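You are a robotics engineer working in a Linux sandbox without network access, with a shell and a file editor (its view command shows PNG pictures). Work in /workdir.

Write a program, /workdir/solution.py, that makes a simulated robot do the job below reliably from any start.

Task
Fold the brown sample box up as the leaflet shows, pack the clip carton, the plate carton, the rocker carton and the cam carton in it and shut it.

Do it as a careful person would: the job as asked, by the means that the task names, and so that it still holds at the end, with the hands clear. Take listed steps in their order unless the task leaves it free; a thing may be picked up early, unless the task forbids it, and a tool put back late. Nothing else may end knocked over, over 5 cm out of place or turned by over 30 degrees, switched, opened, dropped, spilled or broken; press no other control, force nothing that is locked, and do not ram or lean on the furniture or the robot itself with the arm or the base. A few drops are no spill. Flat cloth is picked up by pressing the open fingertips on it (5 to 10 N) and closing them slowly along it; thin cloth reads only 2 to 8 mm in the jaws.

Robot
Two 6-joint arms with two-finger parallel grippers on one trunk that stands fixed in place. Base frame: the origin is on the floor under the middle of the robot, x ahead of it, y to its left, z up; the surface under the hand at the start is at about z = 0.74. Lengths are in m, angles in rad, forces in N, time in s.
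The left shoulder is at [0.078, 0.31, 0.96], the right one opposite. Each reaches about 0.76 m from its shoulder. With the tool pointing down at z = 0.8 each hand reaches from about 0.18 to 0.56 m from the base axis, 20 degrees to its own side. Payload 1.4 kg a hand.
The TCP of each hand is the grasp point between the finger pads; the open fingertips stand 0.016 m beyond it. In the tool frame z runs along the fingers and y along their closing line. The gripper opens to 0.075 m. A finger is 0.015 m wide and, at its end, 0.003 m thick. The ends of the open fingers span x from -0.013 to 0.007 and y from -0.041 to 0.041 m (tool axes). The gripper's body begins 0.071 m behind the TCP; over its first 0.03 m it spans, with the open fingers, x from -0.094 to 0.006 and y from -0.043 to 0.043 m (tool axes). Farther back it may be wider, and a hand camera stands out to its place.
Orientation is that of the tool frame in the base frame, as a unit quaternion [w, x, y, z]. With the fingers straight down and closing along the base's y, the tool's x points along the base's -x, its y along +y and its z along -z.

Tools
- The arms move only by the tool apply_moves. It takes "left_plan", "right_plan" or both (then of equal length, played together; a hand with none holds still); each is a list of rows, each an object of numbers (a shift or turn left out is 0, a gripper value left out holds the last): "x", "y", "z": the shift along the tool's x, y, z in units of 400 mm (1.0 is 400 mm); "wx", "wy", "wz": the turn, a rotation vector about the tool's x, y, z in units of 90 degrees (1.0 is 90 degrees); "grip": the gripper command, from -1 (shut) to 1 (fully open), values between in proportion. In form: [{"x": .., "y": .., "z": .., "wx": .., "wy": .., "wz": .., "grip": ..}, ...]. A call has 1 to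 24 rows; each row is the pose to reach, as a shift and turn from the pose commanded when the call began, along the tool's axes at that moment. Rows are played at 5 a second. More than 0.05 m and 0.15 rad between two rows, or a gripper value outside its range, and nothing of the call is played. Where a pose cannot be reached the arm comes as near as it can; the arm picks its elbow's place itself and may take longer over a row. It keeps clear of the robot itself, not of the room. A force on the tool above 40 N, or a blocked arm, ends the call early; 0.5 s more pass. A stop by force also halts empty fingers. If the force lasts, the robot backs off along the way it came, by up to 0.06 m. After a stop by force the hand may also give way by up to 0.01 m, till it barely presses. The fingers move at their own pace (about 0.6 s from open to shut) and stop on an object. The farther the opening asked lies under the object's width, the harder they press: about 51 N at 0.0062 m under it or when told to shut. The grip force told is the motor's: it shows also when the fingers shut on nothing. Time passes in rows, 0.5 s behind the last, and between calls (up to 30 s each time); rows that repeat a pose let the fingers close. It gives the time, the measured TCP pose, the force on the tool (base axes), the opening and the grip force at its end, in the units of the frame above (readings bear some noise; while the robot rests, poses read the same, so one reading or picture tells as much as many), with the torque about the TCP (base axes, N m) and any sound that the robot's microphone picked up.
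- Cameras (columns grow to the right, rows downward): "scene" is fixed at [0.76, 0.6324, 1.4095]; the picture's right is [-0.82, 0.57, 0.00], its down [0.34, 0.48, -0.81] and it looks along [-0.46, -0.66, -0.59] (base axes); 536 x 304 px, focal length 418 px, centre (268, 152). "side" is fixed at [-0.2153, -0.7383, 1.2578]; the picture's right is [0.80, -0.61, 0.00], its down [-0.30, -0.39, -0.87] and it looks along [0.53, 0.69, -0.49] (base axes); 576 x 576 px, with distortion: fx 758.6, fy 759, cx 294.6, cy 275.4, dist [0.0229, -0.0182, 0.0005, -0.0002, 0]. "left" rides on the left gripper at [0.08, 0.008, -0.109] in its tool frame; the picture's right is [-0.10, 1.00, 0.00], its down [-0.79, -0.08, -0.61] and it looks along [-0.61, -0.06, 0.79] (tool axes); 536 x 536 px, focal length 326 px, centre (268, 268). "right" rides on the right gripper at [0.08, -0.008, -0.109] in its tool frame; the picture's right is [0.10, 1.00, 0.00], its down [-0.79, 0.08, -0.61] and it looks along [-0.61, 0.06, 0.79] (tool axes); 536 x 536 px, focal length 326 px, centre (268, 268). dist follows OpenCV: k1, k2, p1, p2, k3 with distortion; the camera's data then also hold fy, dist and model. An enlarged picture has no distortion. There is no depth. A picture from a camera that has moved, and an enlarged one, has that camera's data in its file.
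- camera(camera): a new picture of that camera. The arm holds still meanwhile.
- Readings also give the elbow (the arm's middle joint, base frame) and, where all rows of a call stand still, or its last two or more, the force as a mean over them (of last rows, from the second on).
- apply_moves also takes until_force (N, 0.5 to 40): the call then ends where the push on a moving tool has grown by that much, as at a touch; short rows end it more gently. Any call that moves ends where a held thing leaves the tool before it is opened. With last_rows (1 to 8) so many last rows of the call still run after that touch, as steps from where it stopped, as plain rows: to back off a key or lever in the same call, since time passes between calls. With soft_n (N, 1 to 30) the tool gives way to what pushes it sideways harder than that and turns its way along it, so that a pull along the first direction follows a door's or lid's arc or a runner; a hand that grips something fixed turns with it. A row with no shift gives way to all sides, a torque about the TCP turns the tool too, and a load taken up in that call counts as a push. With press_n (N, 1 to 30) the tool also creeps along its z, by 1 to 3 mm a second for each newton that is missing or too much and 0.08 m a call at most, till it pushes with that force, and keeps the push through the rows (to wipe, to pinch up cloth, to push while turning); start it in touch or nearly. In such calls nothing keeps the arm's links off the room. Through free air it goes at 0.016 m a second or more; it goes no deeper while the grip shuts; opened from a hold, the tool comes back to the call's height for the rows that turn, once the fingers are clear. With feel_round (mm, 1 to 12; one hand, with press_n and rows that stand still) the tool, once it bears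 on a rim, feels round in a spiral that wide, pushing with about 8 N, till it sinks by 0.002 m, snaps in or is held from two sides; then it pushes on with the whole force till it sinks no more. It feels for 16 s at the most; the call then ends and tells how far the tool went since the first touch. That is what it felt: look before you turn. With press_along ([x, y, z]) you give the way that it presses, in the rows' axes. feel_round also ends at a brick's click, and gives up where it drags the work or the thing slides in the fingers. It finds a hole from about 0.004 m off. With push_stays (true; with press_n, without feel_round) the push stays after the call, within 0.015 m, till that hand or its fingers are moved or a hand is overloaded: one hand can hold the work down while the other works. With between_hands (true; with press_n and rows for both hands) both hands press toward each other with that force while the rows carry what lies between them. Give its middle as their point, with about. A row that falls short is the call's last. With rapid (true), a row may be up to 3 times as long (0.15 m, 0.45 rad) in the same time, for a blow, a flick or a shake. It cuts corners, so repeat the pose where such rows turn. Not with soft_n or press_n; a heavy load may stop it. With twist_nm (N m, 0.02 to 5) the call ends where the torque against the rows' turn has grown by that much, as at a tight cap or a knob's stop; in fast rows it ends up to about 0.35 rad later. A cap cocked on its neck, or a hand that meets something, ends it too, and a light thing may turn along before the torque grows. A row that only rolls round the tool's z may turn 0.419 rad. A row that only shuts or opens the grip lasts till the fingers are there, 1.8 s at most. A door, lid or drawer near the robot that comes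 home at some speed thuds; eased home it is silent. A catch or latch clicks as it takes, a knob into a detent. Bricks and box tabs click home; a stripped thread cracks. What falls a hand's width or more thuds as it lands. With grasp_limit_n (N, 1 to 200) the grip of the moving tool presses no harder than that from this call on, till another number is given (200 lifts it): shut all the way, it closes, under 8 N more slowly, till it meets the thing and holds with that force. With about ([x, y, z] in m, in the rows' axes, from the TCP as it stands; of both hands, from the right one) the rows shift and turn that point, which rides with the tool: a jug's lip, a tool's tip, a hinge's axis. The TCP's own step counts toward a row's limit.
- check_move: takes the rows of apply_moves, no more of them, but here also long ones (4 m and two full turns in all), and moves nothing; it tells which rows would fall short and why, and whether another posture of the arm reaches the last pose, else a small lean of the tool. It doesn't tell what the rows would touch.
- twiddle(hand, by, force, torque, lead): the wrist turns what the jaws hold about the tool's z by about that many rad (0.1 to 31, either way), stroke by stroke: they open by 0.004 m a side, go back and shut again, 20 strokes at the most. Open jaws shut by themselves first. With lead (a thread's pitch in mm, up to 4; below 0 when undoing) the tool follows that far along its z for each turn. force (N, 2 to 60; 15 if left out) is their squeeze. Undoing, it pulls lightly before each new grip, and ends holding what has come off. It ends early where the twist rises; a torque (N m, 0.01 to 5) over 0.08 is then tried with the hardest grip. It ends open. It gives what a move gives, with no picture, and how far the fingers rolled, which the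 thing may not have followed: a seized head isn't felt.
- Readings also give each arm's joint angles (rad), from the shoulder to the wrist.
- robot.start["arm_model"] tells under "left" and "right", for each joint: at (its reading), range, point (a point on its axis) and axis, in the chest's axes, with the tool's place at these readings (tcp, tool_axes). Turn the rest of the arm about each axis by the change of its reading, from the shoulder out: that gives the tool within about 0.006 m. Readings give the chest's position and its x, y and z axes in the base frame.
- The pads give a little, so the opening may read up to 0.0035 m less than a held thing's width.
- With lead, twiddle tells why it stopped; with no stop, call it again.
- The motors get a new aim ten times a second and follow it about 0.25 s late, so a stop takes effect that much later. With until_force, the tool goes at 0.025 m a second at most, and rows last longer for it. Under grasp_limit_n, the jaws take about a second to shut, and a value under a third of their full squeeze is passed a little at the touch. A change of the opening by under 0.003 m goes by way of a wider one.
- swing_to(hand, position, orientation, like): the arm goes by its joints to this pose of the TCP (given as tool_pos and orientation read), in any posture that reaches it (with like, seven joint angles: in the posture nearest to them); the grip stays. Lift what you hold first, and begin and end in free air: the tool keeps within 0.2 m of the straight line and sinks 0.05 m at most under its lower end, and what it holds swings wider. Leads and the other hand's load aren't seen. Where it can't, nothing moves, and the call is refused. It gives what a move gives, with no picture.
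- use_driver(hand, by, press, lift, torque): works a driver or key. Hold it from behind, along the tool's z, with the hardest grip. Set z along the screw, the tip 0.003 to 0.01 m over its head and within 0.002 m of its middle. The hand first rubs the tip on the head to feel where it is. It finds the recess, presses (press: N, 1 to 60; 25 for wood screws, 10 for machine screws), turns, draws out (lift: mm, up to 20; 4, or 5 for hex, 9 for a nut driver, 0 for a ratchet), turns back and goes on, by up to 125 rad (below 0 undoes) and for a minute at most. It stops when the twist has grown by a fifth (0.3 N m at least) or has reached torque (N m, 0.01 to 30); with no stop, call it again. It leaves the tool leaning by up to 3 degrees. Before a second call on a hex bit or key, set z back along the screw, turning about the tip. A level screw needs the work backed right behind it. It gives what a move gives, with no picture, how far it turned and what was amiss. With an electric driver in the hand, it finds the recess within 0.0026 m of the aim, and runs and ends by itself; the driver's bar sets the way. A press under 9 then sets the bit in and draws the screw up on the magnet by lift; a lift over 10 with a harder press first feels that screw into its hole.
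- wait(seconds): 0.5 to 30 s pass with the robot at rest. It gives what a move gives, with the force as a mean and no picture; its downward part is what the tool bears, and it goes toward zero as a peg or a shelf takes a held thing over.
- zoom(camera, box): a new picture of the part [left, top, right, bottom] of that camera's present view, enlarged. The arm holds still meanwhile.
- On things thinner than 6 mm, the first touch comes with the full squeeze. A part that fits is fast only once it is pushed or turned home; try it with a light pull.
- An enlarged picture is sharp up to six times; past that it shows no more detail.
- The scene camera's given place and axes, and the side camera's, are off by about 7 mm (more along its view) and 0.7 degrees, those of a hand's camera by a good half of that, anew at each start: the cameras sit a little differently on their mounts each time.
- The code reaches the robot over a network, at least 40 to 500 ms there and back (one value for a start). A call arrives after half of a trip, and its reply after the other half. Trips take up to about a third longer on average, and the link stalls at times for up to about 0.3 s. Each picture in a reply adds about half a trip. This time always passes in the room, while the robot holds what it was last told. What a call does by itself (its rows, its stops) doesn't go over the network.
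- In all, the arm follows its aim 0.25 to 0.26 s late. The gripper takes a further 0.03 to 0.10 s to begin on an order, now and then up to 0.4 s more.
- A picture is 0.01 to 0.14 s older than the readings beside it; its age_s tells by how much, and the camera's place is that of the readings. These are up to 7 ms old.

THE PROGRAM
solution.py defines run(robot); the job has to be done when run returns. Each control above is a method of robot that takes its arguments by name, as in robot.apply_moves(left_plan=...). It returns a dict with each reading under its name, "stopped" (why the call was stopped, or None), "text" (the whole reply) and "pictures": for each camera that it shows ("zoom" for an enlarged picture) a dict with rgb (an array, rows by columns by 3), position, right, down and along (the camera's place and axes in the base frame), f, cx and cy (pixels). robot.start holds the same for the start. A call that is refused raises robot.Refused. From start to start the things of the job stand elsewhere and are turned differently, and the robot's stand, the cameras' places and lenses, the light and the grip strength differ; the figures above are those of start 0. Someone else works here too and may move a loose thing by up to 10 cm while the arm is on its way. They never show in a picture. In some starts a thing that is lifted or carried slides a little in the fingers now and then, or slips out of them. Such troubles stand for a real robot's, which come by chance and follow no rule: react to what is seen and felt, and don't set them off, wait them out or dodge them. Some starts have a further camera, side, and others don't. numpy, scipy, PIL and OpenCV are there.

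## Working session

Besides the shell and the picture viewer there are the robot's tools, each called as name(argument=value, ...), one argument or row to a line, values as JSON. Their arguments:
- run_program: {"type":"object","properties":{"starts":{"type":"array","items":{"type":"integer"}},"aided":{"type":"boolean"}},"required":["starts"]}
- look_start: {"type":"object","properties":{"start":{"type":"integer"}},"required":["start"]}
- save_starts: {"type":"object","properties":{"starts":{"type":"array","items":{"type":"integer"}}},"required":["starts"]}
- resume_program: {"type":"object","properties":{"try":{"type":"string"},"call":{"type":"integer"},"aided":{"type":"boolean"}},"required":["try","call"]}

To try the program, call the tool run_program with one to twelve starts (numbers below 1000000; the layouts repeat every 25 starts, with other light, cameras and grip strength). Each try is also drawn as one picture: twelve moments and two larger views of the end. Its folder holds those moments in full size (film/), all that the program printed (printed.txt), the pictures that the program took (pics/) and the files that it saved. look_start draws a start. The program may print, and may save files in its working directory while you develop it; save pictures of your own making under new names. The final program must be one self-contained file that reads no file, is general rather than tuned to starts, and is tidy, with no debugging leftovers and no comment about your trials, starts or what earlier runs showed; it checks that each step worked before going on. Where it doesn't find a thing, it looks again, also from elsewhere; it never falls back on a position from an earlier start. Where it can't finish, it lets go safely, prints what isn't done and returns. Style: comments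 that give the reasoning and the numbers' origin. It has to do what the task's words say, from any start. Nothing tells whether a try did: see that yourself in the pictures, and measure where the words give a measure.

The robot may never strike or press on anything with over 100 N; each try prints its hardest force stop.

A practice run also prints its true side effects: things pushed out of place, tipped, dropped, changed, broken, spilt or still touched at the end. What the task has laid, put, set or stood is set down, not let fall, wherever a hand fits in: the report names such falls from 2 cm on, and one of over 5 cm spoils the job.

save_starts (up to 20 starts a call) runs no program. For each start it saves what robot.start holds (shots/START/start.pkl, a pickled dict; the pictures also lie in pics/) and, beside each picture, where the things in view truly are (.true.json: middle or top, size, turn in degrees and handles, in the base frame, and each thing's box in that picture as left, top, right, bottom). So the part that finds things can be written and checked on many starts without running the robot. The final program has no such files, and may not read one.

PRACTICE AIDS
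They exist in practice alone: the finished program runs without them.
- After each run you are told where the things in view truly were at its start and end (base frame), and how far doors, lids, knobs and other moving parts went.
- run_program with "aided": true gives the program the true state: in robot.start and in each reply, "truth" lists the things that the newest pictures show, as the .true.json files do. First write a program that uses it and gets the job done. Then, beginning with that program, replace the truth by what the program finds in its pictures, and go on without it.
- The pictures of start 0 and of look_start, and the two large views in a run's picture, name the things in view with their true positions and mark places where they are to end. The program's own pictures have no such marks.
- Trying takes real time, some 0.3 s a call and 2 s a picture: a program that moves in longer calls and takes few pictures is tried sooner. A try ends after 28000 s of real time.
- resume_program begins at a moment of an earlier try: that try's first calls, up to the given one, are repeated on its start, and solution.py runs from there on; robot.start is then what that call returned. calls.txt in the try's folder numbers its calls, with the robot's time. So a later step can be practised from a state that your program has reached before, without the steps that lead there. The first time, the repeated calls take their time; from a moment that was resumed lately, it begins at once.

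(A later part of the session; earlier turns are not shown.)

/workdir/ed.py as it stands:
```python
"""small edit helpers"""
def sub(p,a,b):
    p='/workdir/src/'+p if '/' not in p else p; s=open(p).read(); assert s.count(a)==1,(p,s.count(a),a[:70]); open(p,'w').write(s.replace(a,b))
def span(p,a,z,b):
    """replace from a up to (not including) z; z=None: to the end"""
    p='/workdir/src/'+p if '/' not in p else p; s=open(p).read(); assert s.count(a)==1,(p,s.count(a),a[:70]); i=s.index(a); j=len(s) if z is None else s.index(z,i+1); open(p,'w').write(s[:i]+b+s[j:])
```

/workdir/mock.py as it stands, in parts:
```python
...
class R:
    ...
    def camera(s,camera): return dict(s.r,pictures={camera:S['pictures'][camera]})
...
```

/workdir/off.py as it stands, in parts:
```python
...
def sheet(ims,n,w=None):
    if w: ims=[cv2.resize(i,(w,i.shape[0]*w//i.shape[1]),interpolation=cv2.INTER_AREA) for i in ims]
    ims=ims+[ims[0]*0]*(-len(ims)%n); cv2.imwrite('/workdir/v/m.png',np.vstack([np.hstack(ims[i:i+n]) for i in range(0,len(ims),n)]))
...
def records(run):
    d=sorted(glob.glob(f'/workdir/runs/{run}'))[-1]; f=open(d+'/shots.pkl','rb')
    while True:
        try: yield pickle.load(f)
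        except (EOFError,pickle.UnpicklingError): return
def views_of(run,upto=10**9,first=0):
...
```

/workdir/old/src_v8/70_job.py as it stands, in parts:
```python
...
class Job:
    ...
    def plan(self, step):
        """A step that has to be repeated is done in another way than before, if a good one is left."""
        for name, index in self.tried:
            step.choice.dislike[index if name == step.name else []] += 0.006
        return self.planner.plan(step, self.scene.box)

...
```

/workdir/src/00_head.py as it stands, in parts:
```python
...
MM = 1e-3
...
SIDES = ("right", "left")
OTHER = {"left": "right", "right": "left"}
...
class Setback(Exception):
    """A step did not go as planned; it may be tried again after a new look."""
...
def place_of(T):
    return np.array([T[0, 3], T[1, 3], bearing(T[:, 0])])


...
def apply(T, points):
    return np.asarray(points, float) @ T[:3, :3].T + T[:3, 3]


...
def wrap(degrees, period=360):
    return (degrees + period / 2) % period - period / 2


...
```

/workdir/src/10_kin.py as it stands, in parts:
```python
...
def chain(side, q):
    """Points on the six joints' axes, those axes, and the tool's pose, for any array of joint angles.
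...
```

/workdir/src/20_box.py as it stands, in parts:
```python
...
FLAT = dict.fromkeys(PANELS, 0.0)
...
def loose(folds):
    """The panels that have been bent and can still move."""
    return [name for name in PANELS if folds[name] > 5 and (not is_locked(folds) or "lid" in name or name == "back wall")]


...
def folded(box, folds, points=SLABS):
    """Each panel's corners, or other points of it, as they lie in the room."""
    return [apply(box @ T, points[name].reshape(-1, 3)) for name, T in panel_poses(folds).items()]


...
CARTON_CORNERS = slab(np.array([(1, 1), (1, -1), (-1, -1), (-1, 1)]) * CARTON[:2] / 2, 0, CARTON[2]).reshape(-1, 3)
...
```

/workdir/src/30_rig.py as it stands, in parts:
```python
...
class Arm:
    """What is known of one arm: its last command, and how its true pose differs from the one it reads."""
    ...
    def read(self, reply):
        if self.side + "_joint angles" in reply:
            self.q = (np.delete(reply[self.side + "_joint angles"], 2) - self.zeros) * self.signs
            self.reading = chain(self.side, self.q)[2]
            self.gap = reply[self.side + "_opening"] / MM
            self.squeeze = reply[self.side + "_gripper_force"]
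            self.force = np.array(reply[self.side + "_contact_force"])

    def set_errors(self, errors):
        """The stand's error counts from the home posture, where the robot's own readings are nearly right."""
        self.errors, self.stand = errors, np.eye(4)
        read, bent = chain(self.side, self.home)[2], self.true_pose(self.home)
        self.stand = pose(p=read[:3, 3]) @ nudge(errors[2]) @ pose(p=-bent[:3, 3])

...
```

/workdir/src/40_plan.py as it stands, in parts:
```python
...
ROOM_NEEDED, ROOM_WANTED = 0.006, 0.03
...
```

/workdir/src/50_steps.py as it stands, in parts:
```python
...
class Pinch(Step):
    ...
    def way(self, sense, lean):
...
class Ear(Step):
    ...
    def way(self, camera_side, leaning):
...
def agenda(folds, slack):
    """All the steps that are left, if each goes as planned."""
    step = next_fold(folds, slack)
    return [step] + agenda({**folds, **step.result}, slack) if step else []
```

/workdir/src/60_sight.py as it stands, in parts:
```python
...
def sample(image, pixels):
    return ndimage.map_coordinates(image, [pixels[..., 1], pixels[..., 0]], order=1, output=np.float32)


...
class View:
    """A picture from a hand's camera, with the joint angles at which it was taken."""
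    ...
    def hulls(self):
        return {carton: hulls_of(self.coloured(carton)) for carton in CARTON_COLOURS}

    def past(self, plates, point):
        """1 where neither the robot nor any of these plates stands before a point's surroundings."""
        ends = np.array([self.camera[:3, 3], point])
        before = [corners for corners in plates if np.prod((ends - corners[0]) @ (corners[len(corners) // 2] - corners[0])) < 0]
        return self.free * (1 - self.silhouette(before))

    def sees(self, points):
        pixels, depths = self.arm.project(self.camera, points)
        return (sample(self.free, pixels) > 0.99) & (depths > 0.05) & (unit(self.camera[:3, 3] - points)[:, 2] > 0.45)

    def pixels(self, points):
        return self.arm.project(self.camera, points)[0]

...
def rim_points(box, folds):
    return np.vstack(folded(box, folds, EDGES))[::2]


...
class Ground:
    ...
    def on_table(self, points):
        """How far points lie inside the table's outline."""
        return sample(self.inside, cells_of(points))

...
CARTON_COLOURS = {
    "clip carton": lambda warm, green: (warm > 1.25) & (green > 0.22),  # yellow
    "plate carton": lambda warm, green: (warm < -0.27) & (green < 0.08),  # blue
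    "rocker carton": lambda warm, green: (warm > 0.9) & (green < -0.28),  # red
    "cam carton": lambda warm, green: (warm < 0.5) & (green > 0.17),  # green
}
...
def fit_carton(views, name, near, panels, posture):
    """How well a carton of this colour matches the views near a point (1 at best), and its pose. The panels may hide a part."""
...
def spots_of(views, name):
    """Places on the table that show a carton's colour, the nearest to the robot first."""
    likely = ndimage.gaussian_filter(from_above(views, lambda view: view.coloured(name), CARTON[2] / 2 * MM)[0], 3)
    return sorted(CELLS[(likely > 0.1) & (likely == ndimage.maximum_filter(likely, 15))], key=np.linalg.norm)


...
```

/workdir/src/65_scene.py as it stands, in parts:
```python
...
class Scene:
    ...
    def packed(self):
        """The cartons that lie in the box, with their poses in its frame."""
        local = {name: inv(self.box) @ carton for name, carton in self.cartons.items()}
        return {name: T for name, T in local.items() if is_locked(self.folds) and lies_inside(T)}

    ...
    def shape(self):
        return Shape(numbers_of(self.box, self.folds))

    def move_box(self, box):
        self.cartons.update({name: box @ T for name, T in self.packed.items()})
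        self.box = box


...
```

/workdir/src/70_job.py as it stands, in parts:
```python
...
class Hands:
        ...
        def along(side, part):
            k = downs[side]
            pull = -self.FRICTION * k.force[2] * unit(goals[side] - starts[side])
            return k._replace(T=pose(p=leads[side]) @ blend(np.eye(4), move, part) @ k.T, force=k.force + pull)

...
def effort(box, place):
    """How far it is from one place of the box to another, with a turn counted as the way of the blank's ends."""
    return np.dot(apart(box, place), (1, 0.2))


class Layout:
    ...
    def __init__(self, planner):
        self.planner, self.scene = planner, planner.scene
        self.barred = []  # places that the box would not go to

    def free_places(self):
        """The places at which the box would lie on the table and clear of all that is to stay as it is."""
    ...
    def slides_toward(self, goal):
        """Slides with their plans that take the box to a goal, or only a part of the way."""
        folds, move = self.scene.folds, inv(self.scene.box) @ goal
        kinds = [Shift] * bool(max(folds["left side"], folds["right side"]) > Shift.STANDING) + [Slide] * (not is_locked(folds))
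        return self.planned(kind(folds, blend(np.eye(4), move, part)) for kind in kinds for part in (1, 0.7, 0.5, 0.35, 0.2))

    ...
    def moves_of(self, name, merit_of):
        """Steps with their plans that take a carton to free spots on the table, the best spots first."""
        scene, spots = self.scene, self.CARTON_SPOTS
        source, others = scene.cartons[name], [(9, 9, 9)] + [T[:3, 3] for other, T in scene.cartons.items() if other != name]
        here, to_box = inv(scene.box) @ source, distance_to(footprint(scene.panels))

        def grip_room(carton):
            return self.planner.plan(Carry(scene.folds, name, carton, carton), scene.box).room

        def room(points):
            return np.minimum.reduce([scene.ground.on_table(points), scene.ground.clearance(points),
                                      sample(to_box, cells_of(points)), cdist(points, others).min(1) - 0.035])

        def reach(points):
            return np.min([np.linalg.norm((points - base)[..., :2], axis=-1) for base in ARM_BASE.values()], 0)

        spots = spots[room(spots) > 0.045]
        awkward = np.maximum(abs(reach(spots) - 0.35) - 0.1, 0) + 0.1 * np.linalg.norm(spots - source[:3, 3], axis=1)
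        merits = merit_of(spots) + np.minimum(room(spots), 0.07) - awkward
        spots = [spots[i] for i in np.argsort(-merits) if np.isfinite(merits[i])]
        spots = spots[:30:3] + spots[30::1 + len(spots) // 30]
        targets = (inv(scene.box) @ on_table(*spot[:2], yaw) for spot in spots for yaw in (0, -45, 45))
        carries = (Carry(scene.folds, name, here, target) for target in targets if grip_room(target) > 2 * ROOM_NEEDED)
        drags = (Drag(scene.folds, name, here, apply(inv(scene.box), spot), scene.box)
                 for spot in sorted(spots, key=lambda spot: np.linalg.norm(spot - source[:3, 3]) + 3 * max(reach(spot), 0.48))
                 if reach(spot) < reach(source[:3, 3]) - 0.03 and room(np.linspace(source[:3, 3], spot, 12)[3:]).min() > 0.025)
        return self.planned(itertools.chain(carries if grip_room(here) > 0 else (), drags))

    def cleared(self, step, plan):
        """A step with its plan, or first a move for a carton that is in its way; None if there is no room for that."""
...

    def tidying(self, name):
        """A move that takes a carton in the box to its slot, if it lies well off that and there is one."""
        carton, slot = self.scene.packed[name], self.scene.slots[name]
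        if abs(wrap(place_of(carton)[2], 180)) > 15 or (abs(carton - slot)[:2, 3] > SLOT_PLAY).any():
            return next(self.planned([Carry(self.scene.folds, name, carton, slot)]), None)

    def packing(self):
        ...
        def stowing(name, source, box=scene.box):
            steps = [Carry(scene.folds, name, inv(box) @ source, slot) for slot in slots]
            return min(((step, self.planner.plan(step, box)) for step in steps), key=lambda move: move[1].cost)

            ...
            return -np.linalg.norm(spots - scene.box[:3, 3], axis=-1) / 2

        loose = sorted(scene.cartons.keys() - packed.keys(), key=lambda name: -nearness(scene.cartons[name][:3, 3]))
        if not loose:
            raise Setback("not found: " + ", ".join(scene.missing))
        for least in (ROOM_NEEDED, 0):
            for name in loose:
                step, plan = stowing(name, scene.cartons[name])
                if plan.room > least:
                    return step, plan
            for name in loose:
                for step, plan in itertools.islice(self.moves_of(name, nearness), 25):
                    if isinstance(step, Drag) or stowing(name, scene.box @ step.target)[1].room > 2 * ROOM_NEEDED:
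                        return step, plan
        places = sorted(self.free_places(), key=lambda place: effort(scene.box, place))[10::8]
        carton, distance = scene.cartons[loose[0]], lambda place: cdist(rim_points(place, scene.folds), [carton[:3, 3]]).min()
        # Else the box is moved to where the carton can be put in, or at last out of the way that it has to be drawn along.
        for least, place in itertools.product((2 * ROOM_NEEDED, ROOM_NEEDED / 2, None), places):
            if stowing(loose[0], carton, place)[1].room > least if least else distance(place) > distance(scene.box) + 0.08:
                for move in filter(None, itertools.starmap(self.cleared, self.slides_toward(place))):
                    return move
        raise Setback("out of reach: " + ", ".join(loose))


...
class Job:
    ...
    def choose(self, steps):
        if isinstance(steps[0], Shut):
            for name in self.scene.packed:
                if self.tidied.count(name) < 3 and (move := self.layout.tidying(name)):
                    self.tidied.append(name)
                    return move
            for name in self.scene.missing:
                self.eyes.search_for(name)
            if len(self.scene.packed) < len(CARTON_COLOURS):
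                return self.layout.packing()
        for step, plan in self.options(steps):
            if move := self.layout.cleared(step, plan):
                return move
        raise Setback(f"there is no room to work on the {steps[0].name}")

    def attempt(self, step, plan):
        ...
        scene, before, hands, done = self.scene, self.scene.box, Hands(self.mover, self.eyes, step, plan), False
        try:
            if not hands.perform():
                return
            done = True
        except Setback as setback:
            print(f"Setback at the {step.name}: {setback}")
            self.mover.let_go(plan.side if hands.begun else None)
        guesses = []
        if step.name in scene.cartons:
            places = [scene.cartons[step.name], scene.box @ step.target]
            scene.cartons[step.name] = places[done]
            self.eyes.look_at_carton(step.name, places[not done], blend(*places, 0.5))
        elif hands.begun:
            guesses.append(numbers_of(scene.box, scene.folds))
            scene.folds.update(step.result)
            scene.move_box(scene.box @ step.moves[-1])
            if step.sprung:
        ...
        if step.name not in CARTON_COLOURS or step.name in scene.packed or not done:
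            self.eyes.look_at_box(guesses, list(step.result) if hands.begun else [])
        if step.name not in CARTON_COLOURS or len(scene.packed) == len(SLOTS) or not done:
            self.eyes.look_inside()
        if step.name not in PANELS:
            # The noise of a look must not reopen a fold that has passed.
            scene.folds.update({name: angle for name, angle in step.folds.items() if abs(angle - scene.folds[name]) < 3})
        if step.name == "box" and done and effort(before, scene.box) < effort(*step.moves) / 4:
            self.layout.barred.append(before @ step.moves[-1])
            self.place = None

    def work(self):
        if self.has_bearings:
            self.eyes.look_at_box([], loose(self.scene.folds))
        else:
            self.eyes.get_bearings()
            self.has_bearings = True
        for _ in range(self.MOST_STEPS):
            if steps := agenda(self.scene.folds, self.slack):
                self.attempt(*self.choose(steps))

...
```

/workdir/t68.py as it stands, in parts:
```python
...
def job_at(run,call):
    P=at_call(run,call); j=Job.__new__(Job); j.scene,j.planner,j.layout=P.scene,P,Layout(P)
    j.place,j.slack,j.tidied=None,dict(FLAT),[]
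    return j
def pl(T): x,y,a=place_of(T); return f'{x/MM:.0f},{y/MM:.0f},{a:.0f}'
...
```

```bash
cd /workdir; cat > t73.py <<'EOF'
"""evaluate carton colour tests: score at the true place, and pose error"""
exec(open('off.py').read())
import random
OLD=dict(CARTON_COLOURS)
NEW={"plate carton": [lambda w,g:(w+2*g<-0.3)&(g<0.08)&(w<0.05), lambda w,g:(w+3*g<-0.3)&(g<0.08)&(w<0.1)],
     "clip carton":[], "rocker carton":[], "cam carton":[]}
res={}
for d in sorted(glob.glob('runs/'+sys.argv[1])):
    run=d[5:]
    for r in records(run):
        if r['kind']=='start': arms={h:Arm(h,r['start']) for h in SIDES}
        if r['kind']=='cal': [arms[h].set_errors(r['errors'][h]) for h in SIDES]; break
    random.seed(1)
    for r in records(run):
        if r['kind']!='shot' or r['call']<100: continue
        late=r['folds']['back wall']>12
        if random.random()>(0.3 if late else 0.06) or r['folds']['lid']>40: continue
        for h,a in arms.items(): a.q,a.gap=r['read'][h]; a.reading=chain(h,a.q)[2]
        v=None
        for name in CARTON_COLOURS:
            t=r['truth'].get(name)
            if not t or abs(t['t']-r['t'])>0.5 or t['centre'][2]>0.756 or t['tilt']>3: continue
            near=on_table(*t['centre'][:2],t['yaw'])
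            v=v or View(arms[r['cam']],arms[OTHER[r['cam']]],r['pic'])
            c=apply(near,CARTON_CORNERS)
            dist=np.linalg.norm(v.camera[:3,3]-near[:3,3])
            if not v.sees(c).all() or dist>0.42: continue
            panels=folded(r['box'],r['folds'])
            if sample(v.past(panels,near[:3,3]+0.01*Z),v.pixels(c[4:])).mean()<0.9: continue
            out=[]
            for f in [OLD[name]]+NEW[name]:
                CARTON_COLOURS[name]=f; v.__dict__.pop('hulls',None)
                s,T=fit_carton([v],name,near[:2,3],panels,np.eye(4))
                out.append((s,np.linalg.norm(T[:2,3]-near[:2,3])*1000,abs(wrap(place_of(T)[2]-t['yaw'],180))))
            CARTON_COLOURS[name]=OLD[name]; v.__dict__.pop('hulls',None)
            res.setdefault((name,t['centre'][2]>0.7515),[]).append((out,run[-3:],r['call']))
for k,L in sorted(res.items()):
    A=np.array([o for o,_,_ in L])
    for j in range(A.shape[1]):
        print(k,j,len(A),'score',np.percentile(A[:,j,0],[2,10,50]),'miss',(A[:,j,0]<0.52).sum(),'pos',np.percentile(A[:,j,1],[50,90,98]),'yaw',np.percentile(A[:,j,2],[50,90,98]),[(L[i][1],L[i][2]) for i in np.argsort(A[:,j,0])[:3]])
EOF
(python3 t73.py '078*' > v/a.txt 2>&1 &) ; python3 t73.py '077*' | cut -c1-220; sleep 20; cut -c1-220 v/a.txt
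```

```text
Traceback (most recent call last):
  File "/workdir/t73.py", line 34, in <module>
    out.append((s,np.linalg.norm(T[:2,3]-near[:2,3])*1000,abs(wrap(place_of(T)[2]-t['yaw'],180))))
                                 ~^^^^^^
TypeError: 'NoneType' object is not subscriptable
```

```bash
cd /workdir; pkill -f t73.py; sed -i 's/^                out.append((s,np/                T=near if T is None else T\n                out.append((s,np/' t73.py; (python3 t73.py '078*' > v/a.txt 2>&1 &) ; python3 t73.py '077*' | cut -c1-220; sleep 30; echo; cut -c1-220 v/a.txt
```

```text
('cam carton', False) 0 10 score [0.843 0.9   0.945] miss 0 pos [1.118 2.766 4.327] yaw [0.5   0.775 0.955] [('264', 859), ('256', 783), ('266', 871)]
('cam carton', True) 0 37 score [-0.175  0.473  0.908] miss 4 pos [  3.354   7.49  224.64 ] yaw [1.   2.   9.77] [('254', 1001), ('258', 923), ('266', 1005)]
('clip carton', False) 0 10 score [0.667 0.777 0.879] miss 0 pos [1.932 3.329 4.243] yaw [0.5   0.975 2.595] [('264', 987), ('268', 876), ('268', 904)]
('clip carton', True) 0 28 score [0.    0.787 0.885] miss 2 pos [  2.368   5.266 257.631] yaw [ 0.875  1.875 18.035] [('254', 1001), ('274', 891), ('262', 915)]
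('plate carton', False) 0 13 score [0.813 0.877 0.946] miss 0 pos [1.118 2.236 2.437] yaw [0.75 1.4  2.64] [('264', 859), ('268', 904), ('256', 155)]
('plate carton', False) 1 13 score [0.828 0.911 0.957] miss 0 pos [1.118 1.961 2.179] yaw [0.25 0.95 2.52] [('264', 859), ('268', 904), ('253', 921)]
('plate carton', False) 2 13 score [0.844 0.935 0.953] miss 0 pos [1.118 1.961 2.179] yaw [0.   1.   2.52] [('264', 859), ('268', 904), ('253', 921)]
('plate carton', True) 0 38 score [0.47  0.767 0.939] miss 2 pos [ 2.828  7.07  11.793] yaw [1.125 3.075 5.485] [('266', 894), ('266', 975), ('256', 927)]
('plate carton', True) 1 38 score [0.824 0.872 0.954] miss 0 pos [ 2.664  7.07  10.308] yaw [1.5   3.    5.485] [('274', 857), ('261', 814), ('256', 931)]
('plate carton', True) 2 38 score [0.821 0.868 0.939] miss 0 pos [ 3.015  6.658 10.308] yaw [1.    3.    5.485] [('274', 857), ('261', 814), ('256', 931)]
('rocker carton', False) 0 9 score [0.889 0.891 0.924] miss 0 pos [1.118 2.062 2.062] yaw [0.5  1.55 3.31] [('271', 932), ('268', 876), ('274', 434)]
('rocker carton', True) 0 36 score [0.    0.367 0.911] miss 5 pos [  2.368   5.543 257.905] yaw [ 0.75   1.875 46.225] [('266', 1005), ('258', 864), ('274', 891)]

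('cam carton', False) 0 5 score [0.902 0.904 0.912] miss 0 pos [1.803 5.241 5.356] yaw [0.75 2.3  2.86] [('298', 800), ('284', 853), ('284', 856)]
('cam carton', True) 0 56 score [0.603 0.729 0.887] miss 1 pos [ 3.623  7.729 21.697] yaw [1.    2.5   4.225] [('284', 1001), ('270', 1150), ('272', 944)]
('clip carton', False) 0 7 score [0.834 0.867 0.907] miss 0 pos [2.55  3.297 3.459] yaw [1.   2.25 2.25] [('269', 850), ('275', 868), ('298', 825)]
('clip carton', True) 0 50 score [0.    0.749 0.883] miss 4 pos [  2.708   4.932 232.949] yaw [ 0.75   2.325 10.49 ] [('267', 971), ('298', 871), ('298', 942)]
('plate carton', False) 0 17 score [0.704 0.727 0.912] miss 0 pos [2.    3.813 4.123] yaw [0.75 2.   2.  ] [('270', 920), ('270', 1037), ('270', 1002)]
('plate carton', False) 1 17 score [0.915 0.919 0.934] miss 0 pos [1.581 3.796 4.195] yaw [0.75 1.1  1.76] [('270', 890), ('270', 920), ('284', 906)]
('plate carton', False) 2 17 score [0.934 0.936 0.947] miss 0 pos [1.581 3.796 4.195] yaw [0.25 0.85 1.51] [('284', 906), ('270', 890), ('270', 920)]
('plate carton', True) 0 56 score [0.036 0.536 0.893] miss 6 pos [ 3.202  6.769 11.262] yaw [1.125 2.75  9.4  ] [('284', 1001), ('277', 892), ('269', 984)]
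('plate carton', True) 1 56 score [0.072 0.82  0.955] miss 2 pos [ 3.278  7.758 11.262] yaw [1.   2.5  9.35] [('284', 1001), ('277', 892), ('272', 1038)]
('plate carton', True) 2 56 score [0.072 0.827 0.943] miss 2 pos [ 3.202  7.758 11.213] yaw [1.   2.75 9.35] [('284', 1001), ('277', 892), ('272', 1038)]
('rocker carton', False) 0 12 score [0.801 0.816 0.9  ] miss 0 pos [2.5   4.114 4.123] yaw [0.5  1.5  1.89] [('285', 739), ('285', 796), ('267', 888)]
('rocker carton', True) 0 63 score [0.007 0.781 0.914] miss 3 pos [  3.354   7.077 123.293] yaw [0.75 2.   8.52] [('267', 971), ('298', 942), ('277', 917)]
```

```bash
cd /workdir; cat > t74.py <<'EOF'
exec(open('off.py').read())
ims=[]
for a in sys.argv[1:]:
    run,call=a.split(':'); call=int(call)
    arms,V,cal=views_of(run,call,call); v=V[0]
    im=v.rgb[:400,:,::-1].copy()
    for n,c in zip(CARTON_COLOURS,((0,255,255),(255,128,0),(0,0,255),(0,255,0))):
        cs,_=cv2.findContours(v.hulls[n],cv2.RETR_LIST,cv2.CHAIN_APPROX_NONE); cv2.drawContours(im,cs,-1,c,2)
    cv2.putText(im,a[-8:],(3,390),0,.8,(255,255,255),2); ims.append(im)
sheet(ims,4,340)
EOF
python3 t74.py 078*267:971 078*298:942 078*298:871 078*284:1001 078*277:892 077*254:1001 077*274:891 077*258:864 077*266:1005 077*258:923 078*277:917 078*270:1150
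```

```text
(no output)
```

View /workdir/v/m.png

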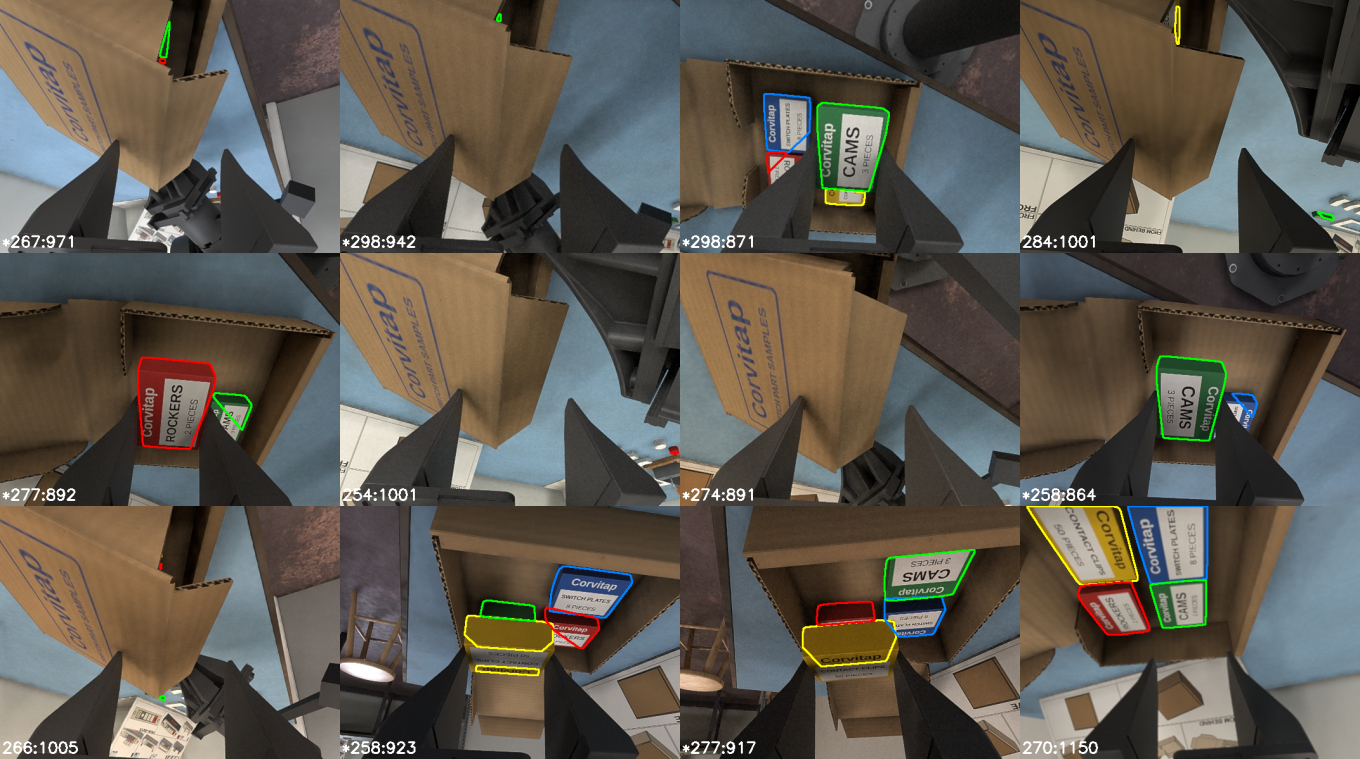

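```bash
cd /workdir; cp -r src old/src_v11; cat > t75.py <<'EOF'
exec(open('off.py').read())
name='plate carton'; OLD=CARTON_COLOURS[name]
for d in sorted(glob.glob('runs/'+sys.argv[1])):
    run=d[5:]; arms,V,cal=views_of(run,None); t=V[-1].r['truth'][name]; panels=folded(cal['box'],FLAT); out=[]
    for f in (OLD,lambda w,g:(w+2*g<-0.3)&(g<0.08)&(w<0.05)):
        CARTON_COLOURS[name]=f
        for v in V: v.__dict__.pop('hulls',None)
        fits=[fit_carton(V,name,s,panels,np.eye(4)) for s in spots_of(V,name)]
        fits=[(s,np.linalg.norm(T[:2,3]-t['centre'][:2])*1000,wrap(place_of(T)[2]-t['yaw'],180)) for s,T in fits if T is not None]
        good=max([f for f in fits if f[1]<30],default=(0,0,0)); bad=max([f[0] for f in fits if f[1]>=30],default=0)
        out.append('n%d true %.2f %.0f %.0f false %.2f'%(len(fits),*good,bad))
    print(run[-3:],' | '.join(out),flush=True)
EOF
(python3 t75.py '078*' > v/a.txt 2>&1 &) ; python3 t75.py '077*' | cut -c1-220; sleep 10; cat v/a.txt
```

```text
253 n3 true 0.89 1 1 false -0.13 | n3 true 0.92 1 -0 false 0.04
254 n3 true 0.86 1 0 false 0.15 | n3 true 0.88 1 0 false 0.05
256 n3 true 0.93 1 0 false -0.42 | n3 true 0.93 1 0 false -0.40
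258 n3 true 0.70 1 2 false 0.13 | n3 true 0.72 1 2 false 0.08
260 n3 true 0.60 2 1 false 0.11 | n3 true 0.68 3 -0 false 0.33
261 n3 true 0.80 4 1 false 0.18 | n3 true 0.84 4 1 false 0.12
262 n3 true 0.78 1 -0 false 0.13 | n3 true 0.81 1 0 false 0.40
264 n3 true 0.69 1 0 false 0.18 | n3 true 0.69 2 -3 false 0.14
266 n3 true 0.86 1 0 false 0.44 | n3 true 0.87 1 0 false 0.40
268 n3 true 0.67 1 -4 false 0.09 | n3 true 0.70 1 1 false 0.07
271 n3 true 0.85 3 -0 false 0.27 | n3 true 0.89 3 -0 false 0.18
274 n3 true 0.76 0 -1 false 0.12 | n3 true 0.80 0 0 false 0.06
263 n4 true 0.79 2 1 false 0.00 | n4 true 0.84 2 1 false 0.44
267 n3 true 0.81 1 1 false -0.04 | n3 true 0.84 1 -0 false -0.06
269 n3 true 0.83 1 2 false 0.10 | n3 true 0.92 1 1 false 0.38
270 n3 true 0.70 2 0 false 0.36 | n3 true 0.90 1 1 false 0.27
272 n3 true 0.79 0 3 false 0.51 | n3 true 0.83 1 0 false 0.48
275 n3 true 0.91 1 0 false -0.36 | n3 true 0.93 1 0 false -0.28
276 n3 true 0.84 0 0 false 0.15 | n3 true 0.87 0 0 false 0.11
277 n3 true 0.64 2 2 false -0.00 | n3 true 0.74 2 3 false -0.02
280 n3 true 0.86 0 0 false 0.32 | n3 true 0.90 0 0 false 0.17
284 n3 true 0.83 2 1 false -0.07 | n3 true 0.84 2 1 false -0.13
285 n3 true 0.57 2 2 false 0.02 | n3 true 0.74 3 -1 false 0.03
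298 n3 true 0.93 2 -0 false 0.12 | n3 true 0.94 2 -0 false 0.14
```

```bash
cd /workdir; cat > e_tmp.py <<'EOF'
from ed import *
sub('src/60_sight.py','lambda warm, green: (warm < -0.27) & (green < 0.08),  # blue','lambda warm, green: (warm < 0.05) & (green < 0.08) & (warm + 2 * green < -0.3),  # blue')
J='src/70_job.py'
sub(J,'''        self.barred = []  # places that the box would not go to
''','''        self.barred = []  # places that the box would not go to, or had to leave
        self.failures = []  # the names of the steps that have failed since the last one that was done

    def is_stuck(self, name):
        """Whether the jaws keep failing on a carton, so that it has to be got at in another way."""
        return self.failures.count(name) >= 3
''')
sub(J,'carries if grip_room(here) > 0 else (), drags','() if self.is_stuck(name) or grip_room(here) < 0 else carries, drags')
sub(J,'''                if plan.room > least:
                    return step, plan
''','''                if plan.room > least and not self.is_stuck(name):
                    return step, plan
''')
span(J,'        places = sorted(self.free_places(), key=lambda place: effort(scene.box, place))[10::8]','        raise Setback("out of reach: "','''        # Else the box is moved to where the carton can be put in, or at last out of the way that it has to be drawn along.
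        for least in (2 * ROOM_NEEDED, ROOM_NEEDED / 2):
            if move := self.box_move(lambda place: stowing(loose[0], scene.cartons[loose[0]], place)[1].room > least):
                return move
        if move := self.away_from(loose[:1], 0.08):
            return move
''')
sub(J,'''    def tidying(self, name):''','''    def box_move(self, suits):
        """The first move toward a near place for the box that suits."""
        places = sorted(self.free_places(), key=lambda place: effort(self.scene.box, place))[10::8]
        return next(filter(None, (self.cleared(*slide) for place in filter(suits, places) for slide in self.slides_toward(place))), None)

    def away_from(self, names, by):
        """The first move toward a place at which the box is this much farther from some cartons."""
        def distance(place):
            return cdist(rim_points(place, self.scene.folds), [self.scene.cartons[name][:3, 3] for name in names]).min()

        return self.box_move(lambda place: distance(place) > distance(self.scene.box) + by) if names else None

    def tidying(self, name):''')
sub(J,'''        raise Setback(f"there is no room to work on the {steps[0].name}")''','''        # A carton that is in the way may lie too close to the box for the fingers to get round it.
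        if move := self.layout.away_from(self.scene.cartons.keys() - self.scene.packed.keys(), 0.03):
            self.bar(self.scene.box)
            return move
        raise Setback(f"there is no room to work on the {steps[0].name}")

    def bar(self, place):
        self.layout.barred.append(place)
        self.place = None''')
sub(J,'''            self.layout.barred.append(before @ step.moves[-1])
            self.place = None
''','''            self.bar(before @ step.moves[-1])
''')
sub(J,'''        guesses = []
        if step.name in scene.cartons:''','''        self.layout.failures = [] if done else self.layout.failures + [step.name]
        guesses = []
        if step.name in scene.cartons:''')
sub(J,'''    def work(self):
''','''    def work(self):
        self.layout.failures = []
''')
EOF
python3 e_tmp.py; sed -n '/def packing/,/^# ---/p' src/70_job.py | tail -22; cat t68.py
```

```text
        loose = sorted(scene.cartons.keys() - packed.keys(), key=lambda name: -nearness(scene.cartons[name][:3, 3]))
        if not loose:
            raise Setback("not found: " + ", ".join(scene.missing))
        for least in (ROOM_NEEDED, 0):
            for name in loose:
                step, plan = stowing(name, scene.cartons[name])
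                if plan.room > least and not self.is_stuck(name):
                    return step, plan
            for name in loose:
                for step, plan in itertools.islice(self.moves_of(name, nearness), 25):
                    if isinstance(step, Drag) or stowing(name, scene.box @ step.target)[1].room > 2 * ROOM_NEEDED:
                        return step, plan
        # Else the box is moved to where the carton can be put in, or at last out of the way that it has to be drawn along.
        for least in (2 * ROOM_NEEDED, ROOM_NEEDED / 2):
            if move := self.box_move(lambda place: stowing(loose[0], scene.cartons[loose[0]], place)[1].room > least):
                return move
        if move := self.away_from(loose[:1], 0.08):
            return move
        raise Setback("out of reach: " + ", ".join(loose))


# ---------------------------------------------------------------- the job
"""t68.py RUN:CALL ... : replay the choice of the next move"""
from t40 import *
def job_at(run,call):
    P=at_call(run,call); j=Job.__new__(Job); j.scene,j.planner,j.layout=P.scene,P,Layout(P)
    j.place,j.slack,j.tidied=None,dict(FLAT),[]
    return j
def pl(T): x,y,a=place_of(T); return f'{x/MM:.0f},{y/MM:.0f},{a:.0f}'
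if __name__=='__main__':
  for a in sys.argv[1:]:
    run,call=a.split(':'); j=job_at(run,int(call)); j.slack=dict.fromkeys(FLAT,1.5); t=time.time()
    steps=agenda(j.scene.folds,j.slack); print(a,pl(j.scene.box),{k:pl(v) for k,v in j.scene.cartons.items()},[(type(s).__name__,s.name) for s in steps[:3]],round(j.scene.folds['lid flap'],1))
    print(' here',[round(j.planner.plan(s,j.scene.box).room/MM) for s in steps[:3]])
    place=j.layout.place_for(steps); print(' place',pl(place),[round(j.planner.plan(s,place).room/MM) for s in steps[:3]])
    for s,p in j.layout.slides_toward(place): print('  ',type(s).__name__,pl(j.scene.box@s.moves[-1]),p.side,round(p.room/MM),p.way.style)
    print(' ',round(time.time()-t),'s')
```

```bash
cd /workdir; cat > t76.py <<'EOF'
from t68 import *
j=job_at('078_start285',708); j.slack=dict.fromkeys(FLAT,1.5)
def tell(m): s,p=m; print(type(s).__name__,s.name,p.side,round(p.room/MM),pl(j.scene.box@(s.moves[-1] if s.name=='box' else getattr(s,'target',np.eye(4)))),round(time.time()-t),'s',flush=True)
t=time.time(); j.layout.failures=['rocker carton']*3
for i in range(5):
    m=j.choose(agenda(j.scene.folds,j.slack)); tell(m); s=m[0]; j.layout.failures=[]
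    if s.name=='box': j.scene.move_box(j.scene.box@s.moves[-1])
    elif s.name in j.scene.cartons: j.scene.cartons[s.name]=j.scene.box@s.target
    else: break
j=job_at('078_start285',708); j.layout.failures=['rocker carton']*3; tell(j.layout.away_from(j.scene.cartons.keys(),0.03))
EOF
python3 t76.py 2>&1 | tail
```

```text
Shift box left 39 443,24,-40 6 s
Carry rocker carton right 9 300,-320,-45 7 s
Shift box left 43 480,60,-40 7 s
Pinch right lid wing right 34 480,60,-40 8 s
Shift box right 44 360,-0,-40 8 s
```

```bash
cd /workdir; cat src/00_head.py src/10_kin.py src/20_box.py; cat mk.sh
```

```text
import contextlib
import functools
import itertools
import math
import re
from collections import namedtuple

import cv2
import numpy as np
from scipy import ndimage, optimize
from scipy.spatial.distance import cdist
from scipy.spatial.transform import Rotation

MM = 1e-3
DEG = math.pi / 180
X, Y, Z = np.eye(3)
SIDES = ("right", "left")
OTHER = {"left": "right", "right": "left"}
TABLE = 0.74


class Setback(Exception):
    """A step did not go as planned; it may be tried again after a new look."""


# ---------------------------------------------------------------- poses (4 x 4 matrices)

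def sin(degrees):
    return math.sin(degrees * DEG)


def cos(degrees):
    return math.cos(degrees * DEG)


def unit(v):
    v = np.asarray(v, float)
    return v / np.maximum(np.linalg.norm(v, axis=-1, keepdims=True), 1e-12)


def heading(degrees):
    return np.array([cos(degrees), sin(degrees), 0.0])


def bearing(v):
    return math.atan2(v[1], v[0]) / DEG


def rot(vector):
    """Rotation matrix of a rotation vector."""
    return cv2.Rodrigues(np.asarray(vector, float))[0]


def rotvec(R):
    return Rotation.from_matrix(R).as_rotvec()


def pose(R=np.eye(3), p=(0, 0, 0)):
    T = np.zeros(np.shape(R)[:-2] + (4, 4))
    T[..., :3, :3], T[..., :3, 3], T[..., 3, 3] = R, p, 1
    return T


def nudge(v):
    """The pose of six numbers: a rotation vector and a shift."""
    return pose(rot(v[:3]), v[3:])


def on_table(x, y, yaw):
    return pose(rot(Z * yaw * DEG), (x, y, TABLE))


def place_of(T):
    return np.array([T[0, 3], T[1, 3], bearing(T[:, 0])])


def turned(point, vector):
    """A turn about an axis through a point."""
    R = rot(vector)
    return pose(R, point - R @ point)


def inv(T):
    return np.linalg.inv(T)


def apply(T, points):
    return np.asarray(points, float) @ T[:3, :3].T + T[:3, 3]


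def blend(A, B, t):
    """The pose a fraction t of the way from A to B."""
    turn = rotvec(A[:3, :3].T @ B[:3, :3])
    return pose(A[:3, :3] @ rot(t * turn), A[:3, 3] + t * (B[:3, 3] - A[:3, 3]))


def apart(A, B):
    """Distance and angle between two poses."""
    c = (np.trace(A[:3, :3].T @ B[:3, :3]) - 1) / 2
    return np.linalg.norm(A[:3, 3] - B[:3, 3]), math.acos(min(1.0, max(-1.0, c)))


def wrap(degrees, period=360):
    return (degrees + period / 2) % period - period / 2


def block_distance(points, low, high):
    """How far points lie outside an axis-parallel block."""
    return np.linalg.norm(np.maximum(np.maximum(low - points, points - high), 0), axis=-1)


# ---------------------------------------------------------------- the arms' geometry

# Link sizes, worked out from robot.start["arm_model"]; both arms are built alike.
SHOULDER_OUT, UPPER_ARM, WRIST_LINK = 0.02, 0.264, 0.074
FOREARM, FOREARM_KINK = math.hypot(0.245, 0.06), math.atan2(0.06, 0.245)
WRIST_TO_TCP = np.array([0.044, 0.0, 0.1663])
ARM_BASE = {"left": np.array([0.06, 0.3, 0.96]), "right": np.array([0.06, -0.3, 0.96])}
JOINT_LOW = np.array([-2.583, -1.536, 0.035, -1.536, -1.536, -2.059])
JOINT_HIGH = np.array([2.583, 2.059, 3.054, 1.536, 1.536, 2.059])
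STIFFNESS = np.array([80.0, 80.0, 80.0, 10.0, 10.0, 10.0])  # N m per rad that a joint is pushed off its aim
FULL_GAP, TIP = 75.0, 16.0  # mm: the widest opening, and the fingertips beyond the TCP

# The hand as balls, in mm of the tool frame. A finger is a triangular plate: its edge on the camera's
# side (+x) is straight, the other one slopes, and it thickens on the outside. Rows: x, z, radius.
FINGER_BALLS = np.array([(6, 14, 2), (-7, 14, 2), (5, 0, 3), (-19, 0, 3), (3, -15, 5), (-13, -16, 5), (-30, -17, 5),
                         (0, -31, 8), (-21, -33, 8), (-43, -36, 8), (-4, -56, 15), (-30, -56, 15), (-56, -58, 14),
                         (-82, -66, 13)]) * MM
# Rows: x, y, z, radius. The rail plate, the motor with its plug, the knuckle, the camera and its stalk.
BODY_BALLS = np.array([(-14, 24, -80, 25), (-14, -24, -80, 25), (-74, 24, -80, 25), (-74, -24, -80, 25),
                       (-44, 0, -105, 34), (-44, 0, -138, 34), (-85, 0, -108, 18), (-44, 0, -170, 45),
                       (83, 0, -125, 25), (45, 0, -130, 15), (10, 0, -136, 15)]) * MM
# The wrist with its outstanding motor, the forearm, the elbow and the upper arm.
ARM_RADII = np.array([42, 42, 50, 42, 40, 42, 48, 55, 42, 42]) * MM
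RADII = np.r_[FINGER_BALLS[:, 2], FINGER_BALLS[:, 2], BODY_BALLS[:, 3], ARM_RADII]
FINGERS, BEHIND_FINGERS, ALL_BALLS = slice(0, 2 * len(FINGER_BALLS)), slice(2 * len(FINGER_BALLS), None), slice(None)


def dot(a, b):
    return (a * b).sum(-1)


def chain(side, q):
    """Points on the six joints' axes, those axes, and the tool's pose, for any array of joint angles.

    The joints are counted the same way for both arms: yaw, shoulder, elbow, wrist pitch,
    wrist sideways (0 is straight) and roll.
    """
    yaw, lift, bend, wrist_pitch, sideways, roll = np.moveaxis(q, -1, 0)[..., None]
    out, across = np.cos(yaw) * X + np.sin(yaw) * Y, np.cos(yaw) * Y - np.sin(yaw) * X

    def lean(angle):
        return np.sin(angle) * out + np.cos(angle) * Z

    shoulder = ARM_BASE[side] + SHOULDER_OUT * out
    elbow = shoulder + UPPER_ARM * lean(lift)
    wrist = elbow + FOREARM * lean(lift + bend - FOREARM_KINK)
    pitch = lift + bend + wrist_pitch
    link, x0 = lean(pitch), lean(pitch + math.pi / 2)
    knuckle = wrist + WRIST_LINK * link
    z = np.cos(sideways) * link - np.sin(sideways) * across
    y0 = np.cos(sideways) * across + np.sin(sideways) * link
    R = np.stack([np.cos(roll) * x0 + np.sin(roll) * y0, np.cos(roll) * y0 - np.sin(roll) * x0, z], -1)
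    points = np.stack([shoulder - SHOULDER_OUT * out, shoulder, elbow, wrist, knuckle, knuckle], -2)
    axes = np.stack([Z + 0 * z, across, across, across, x0, z], -2)
    return points, axes, pose(R, knuckle + R @ WRIST_TO_TCP)


def joints_for(side, T):
    """Joint angles for tool poses (elbow up)."""
    R = T[..., :3, :3]
    knuckle = T[..., :3, 3] - R @ WRIST_TO_TCP - ARM_BASE[side]
    out = unit(knuckle * (1, 1, 0))
    across, z = np.cross(Z, out), R[..., 2]
    sideways = np.arcsin(np.clip(-dot(z, across), -1, 1))
    pitch = np.arctan2(dot(z, out), z[..., 2]) % (2 * math.pi)
    x0 = np.cos(pitch)[..., None] * out - np.sin(pitch)[..., None] * Z
    roll = np.arctan2(-dot(R[..., 1], x0), dot(R[..., 0], x0))
    r = dot(knuckle, out) - SHOULDER_OUT - WRIST_LINK * np.sin(pitch)
    h = knuckle[..., 2] - WRIST_LINK * np.cos(pitch)
    bend = np.arccos(np.clip((r * r + h * h - UPPER_ARM ** 2 - FOREARM ** 2) / (2 * UPPER_ARM * FOREARM), -1, 1))
    lift = np.arctan2(r, h) - np.arctan2(FOREARM * np.sin(bend), UPPER_ARM + FOREARM * np.cos(bend))
    bend = bend + FOREARM_KINK
    return np.stack([np.arctan2(out[..., 1], out[..., 0]), lift, bend, pitch - lift - bend, sideways, roll], -1)


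def joint_room(q):
    """The least room to a limit in rad. An elbow within 0.2 rad of straight counts as at its limit."""
    return np.minimum(np.minimum(q - JOINT_LOW, JOINT_HIGH - q).min(-1), (q[..., 2] - FOREARM_KINK - 0.2) / 2)


def wind_up(side, q, force, at):
    """How far the soft joints must be aimed past q for the hand to push with a force at a point."""
    points, axes, _ = chain(side, q)
    return dot(np.cross(axes, at[..., None, :] - points), force[..., None, :]) / STIFFNESS


def weight_torques(side, q):
    """What the arm's own weight loads each joint with (link masses in kg, usual for arms of this size)."""
    points, axes, T = chain(side, q)
    middles = (points[..., 1:5, :] + points[..., 2:6, :]) / 2
    centres = [*np.moveaxis(middles, -2, 0), T[..., :3, :] @ (-0.035, 0, -0.095, 1)]
    return sum(-9.81 * mass * np.cross(axes, centre[..., None, :] - points)[..., 2] * (np.arange(6) < borne_by)
               for mass, centre, borne_by in zip((1.47, 0.98, 0.47, 0.4, 0.7), centres, range(2, 7)))


def balls(side, q, gap):
    """Centres of the balls (see RADII) that stand for an arm; gap is the jaws' opening in mm."""
    points, axes, T = chain(side, q)
    x, z, r = FINGER_BALLS.T
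    local = np.vstack([np.c_[x, r, z], np.c_[x, -r, z], BODY_BALLS[:, :3]])
    slide = np.r_[np.ones(len(r)), -np.ones(len(r)), np.zeros(len(BODY_BALLS))][:, None] * Y
    local = local + np.asarray(gap)[..., None, None] * MM / 2 * slide
    hand = local @ np.swapaxes(T[..., :3, :3], -1, -2) + T[..., None, :3, 3]
    _, shoulder, elbow, wrist, knuckle, _ = np.moveaxis(points, -2, 0)
    straight = unit(elbow - wrist)
    forearm = math.cos(FOREARM_KINK) * straight + math.sin(FOREARM_KINK) * np.cross(axes[..., 1, :], straight)
    links = [knuckle - 0.072 * axes[..., 4, :], (wrist + knuckle) / 2 - 0.01 * axes[..., 4, :]]
    links += [wrist + length * forearm for length in (0, 0.055, 0.11, 0.16, 0.21)]
    links += [elbow + t * (shoulder - elbow) for t in (0, 0.25, 0.5)]
    return np.concatenate([hand, np.stack(links, -2)], -2)


# ---------------------------------------------------------------- the box

# The blank as measured in the hand cameras' pictures, in mm. Its frame lies on the table under the middle
# of the base, with y toward the front wall and x toward the left side. A panel has a parent, the direction
# in which it leads away from its crease, where the crease and its far edge lie in that direction, and an outline.
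Panel = namedtuple("Panel", "parent out crease edge outline")
CARD = 3.0
HALF_BASE, WALL, LID = 76.5, 45.0, 143.0


def make_panels():
    def both_halves(*half):
        return np.array(half + tuple((-x, y) for x, y in half[::-1]))

    panels = {
        "base": Panel(None, Y, 0, 0, both_halves((76.5, -76.5), (76.5, 76.5))),
        "front wall": Panel("base", Y, 76.5, 121.5, both_halves((76.5, 76.5), (78, 82), (78, 121.5))),
        "wall top": Panel("front wall", Y, 121.5, 128.5, both_halves((73.2, 121.5), (73.2, 128.5))),
        "inner wall": Panel("wall top", Y, 128.5, 170.5, both_halves(
            (73.2, 128.5), (70.5, 170.5), (59, 170.5), (57, 173.5), (27, 173.5), (25, 170.5))),
        "back wall": Panel("base", -Y, 76.5, 121.5, both_halves((76.5, -121.5), (76.5, -76.5))),
        "lid": Panel("back wall", -Y, 121.5, 264.5, both_halves((72.3, -264.5), (72.3, -121.5))),
        "lid flap": Panel("lid", -Y, 264.5, 301, both_halves((55.7, -301), (67.3, -264.5))),
    }
    for name, s in (("left", 1), ("right", -1)):
        def mirrored(*corners):
            return (np.array(corners) * (s, 1))[::s]

        side = name + " side"
        panels[side] = Panel("base", s * X, 76.5, 121.5, mirrored(
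            (76.5, -73.5), (121.5, -73.5), (121.5, 73.5), (76.5, 73.5)))
        panels[name + " front ear"] = Panel(side, Y, 73.5, 131.5, mirrored(
            (79.6, 73.5), (119.5, 73.5), (119.5, 110.6), (110, 131.5), (79.6, 131.5)))
        panels[name + " back ear"] = Panel(side, -Y, 73.5, 125, mirrored(
            (79.6, -73.5), (79.6, -125), (110, -125), (119.5, -105.5), (119.5, -73.5)))
        panels[name + " lid wing"] = Panel("lid", s * X, 72.3, 109.3, mirrored(
            (72.3, -257.3), (109.3, -243.3), (109.3, -168.5), (102, -155.5), (94, -142), (87.7, -134.8),
            (80.5, -129.7), (72.3, -128)))
    return panels


PANELS = make_panels()
FLAT = dict.fromkeys(PANELS, 0.0)
STOPS_SQUARE = ("left side", "right side", "front wall", "wall top", "back wall", "lid")  # these go no farther than 90 degrees


def is_locked(folds):
    """A front wall that isn't locked springs back to some 50 degrees."""
    return folds["front wall"] > 80


def is_shut(folds):
    return folds["back wall"] + folds["lid"] > 174


def loose(folds):
    """The panels that have been bent and can still move."""
    return [name for name in PANELS if folds[name] > 5 and (not is_locked(folds) or "lid" in name or name == "back wall")]


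def hidden(folds):
    """The panels that can't be seen for others."""
    names = ["wall top", "inner wall", "left front ear", "right front ear"] * bool(is_locked(folds))
    return names + ["left back ear", "right back ear", "left lid wing", "right lid wing", "lid flap"] * bool(is_shut(folds))


def panel_poses(folds):
    """For each panel, the pose that takes it from the flat blank to where these fold angles put it."""
    poses = {None: np.eye(4)}
    for name, panel in PANELS.items():
        hinge = (panel.out * panel.crease + Z * CARD / 2) * MM
        axis = np.array([panel.out[1], -panel.out[0], 0])
        poses[name] = poses[panel.parent] @ turned(hinge, axis * folds[name] * DEG)
    del poses[None]
    return poses


def box_distance(points, folds):
    """How far points in the box frame lie from the panels that stand up."""
    distance = np.full(points.shape[:-1], 1.0)
    for name, T in panel_poses(folds).items():
        if T[2, 2] < cos(8):
            outline = PANELS[name].outline
            low, high = np.r_[outline.min(0), 0] * MM, np.r_[outline.max(0), CARD] * MM
            distance = np.minimum(distance, block_distance(apply(inv(T), points), low, high))
    return distance


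def slab(outline, low, high):
    """The corners (m) of a plate with this outline (mm), first its lower face and then its upper one."""
    return np.array([np.c_[outline, np.full(len(outline), z)] for z in (low, high)]) * MM


SLABS = {name: slab(panel.outline, 0, CARD) for name, panel in PANELS.items()}


def edge_points(corners):
    """Points about 5 mm apart along a slab's edges, each with a second one a little farther along its edge."""
    pairs = []
    for a, b in zip(corners.reshape(-1, 3), np.roll(corners, -1, 1).reshape(-1, 3)):
        n = int(np.linalg.norm(b - a) / 0.005)
        pairs += [a + (i + 0.5) / n * (b - a) + np.outer((0, MM), unit(b - a)) for i in range(n)]
    return np.array(pairs)


EDGES = {name: edge_points(corners) for name, corners in SLABS.items()}


def folded(box, folds, points=SLABS):
    """Each panel's corners, or other points of it, as they lie in the room."""
    return [apply(box @ T, points[name].reshape(-1, 3)) for name, T in panel_poses(folds).items()]


CARTON = np.array([54.0, 42.0, 20.0])
SLOTS = ((-32, -33), (32, -33), (32, 25), (-32, 25))  # they leave room for the fingers, the wings and the flap
SLOT_PLAY = (0.009, 0.011)  # how far off its slot a carton may lie
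CARTON_CORNERS = slab(np.array([(1, 1), (1, -1), (-1, -1), (-1, 1)]) * CARTON[:2] / 2, 0, CARTON[2]).reshape(-1, 3)
# A carton that has been dropped may stand on its side or on its end.
STANDING = [pose(rot(X * 90 * DEG), np.array([0, 10, 21]) * MM), pose(rot(Y * 90 * DEG), np.array([-10, 0, 27]) * MM)]


def lies_inside(carton):
    """Whether a pose in the box frame is on the base."""
    return abs(carton[:2, 3]).max() < HALF_BASE * MM


def carton_distance(centres, radii, carton):
    return block_distance(apply(inv(carton), centres), CARTON_CORNERS.min(0), CARTON_CORNERS.max(0)) - radii


#!/bin/bash
cat "$@" > /workdir/solution.py && python3 -m py_compile /workdir/solution.py
```

```bash
cd /workdir; python3 - <<'EOF'
p='src/00_head.py'; s=open(p).read()
doc='''"""Fold the sample box as its leaflet shows, pack the four cartons in it and shut it.

The arms are soft and read their poses a few degrees wrong, so the program first photographs the flat blank
from many postures, which gives the arms' errors, the blank's place and a map of the table. Then it goes round
one loop: measure the angle of every crease with the hand cameras, take the first step of the leaflet that
these angles show to be open, plan it for both hands, do it and look again. So each step is checked, and one
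that has failed or sprung back comes up anew. Where a step is out of reach, the box is slid to a better place
first; cartons that are in the way are set aside.

Lengths are in m and joint angles in rad. Places on the box and the hand are given in mm, and folds,
leans and yaws in degrees.
"""
'''
if not s.startswith('"""'): open(p,'w').write(doc+s)
EOF
awk 'length>140 {print FILENAME": "FNR": "length}' src/*.py; grep -n -i -E "#.*(start|runs?\b|trial|tried|earlier|showed|was seen|found to)" src/*.py | cut -c1-200; grep -n -E '""".*(start|runs\b|trial|showed)' src/*.py | cut -c1-200
```

```text
src/50_steps.py: 301: 142
src/50_steps.py: 396: 144
src/10_kin.py:3:# Link sizes, worked out from robot.start["arm_model"]; both arms are built alike.
src/50_steps.py:49:        # From a lower start the edge meets the rubber pad too squarely to slide along it.
src/50_steps.py:54:            # A short inset leaves the fingertip no lever. At 135 degrees a side's ears run into the blank.
src/60_sight.py:253:        # The wall runs along that edge of the table which lies behind the leaflet.
src/65_scene.py:120:                # The less a posture is like the earlier ones, the more it tells.
src/60_sight.py:302:    """The numbers near a start that score best, by ever finer steps along each."""
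```

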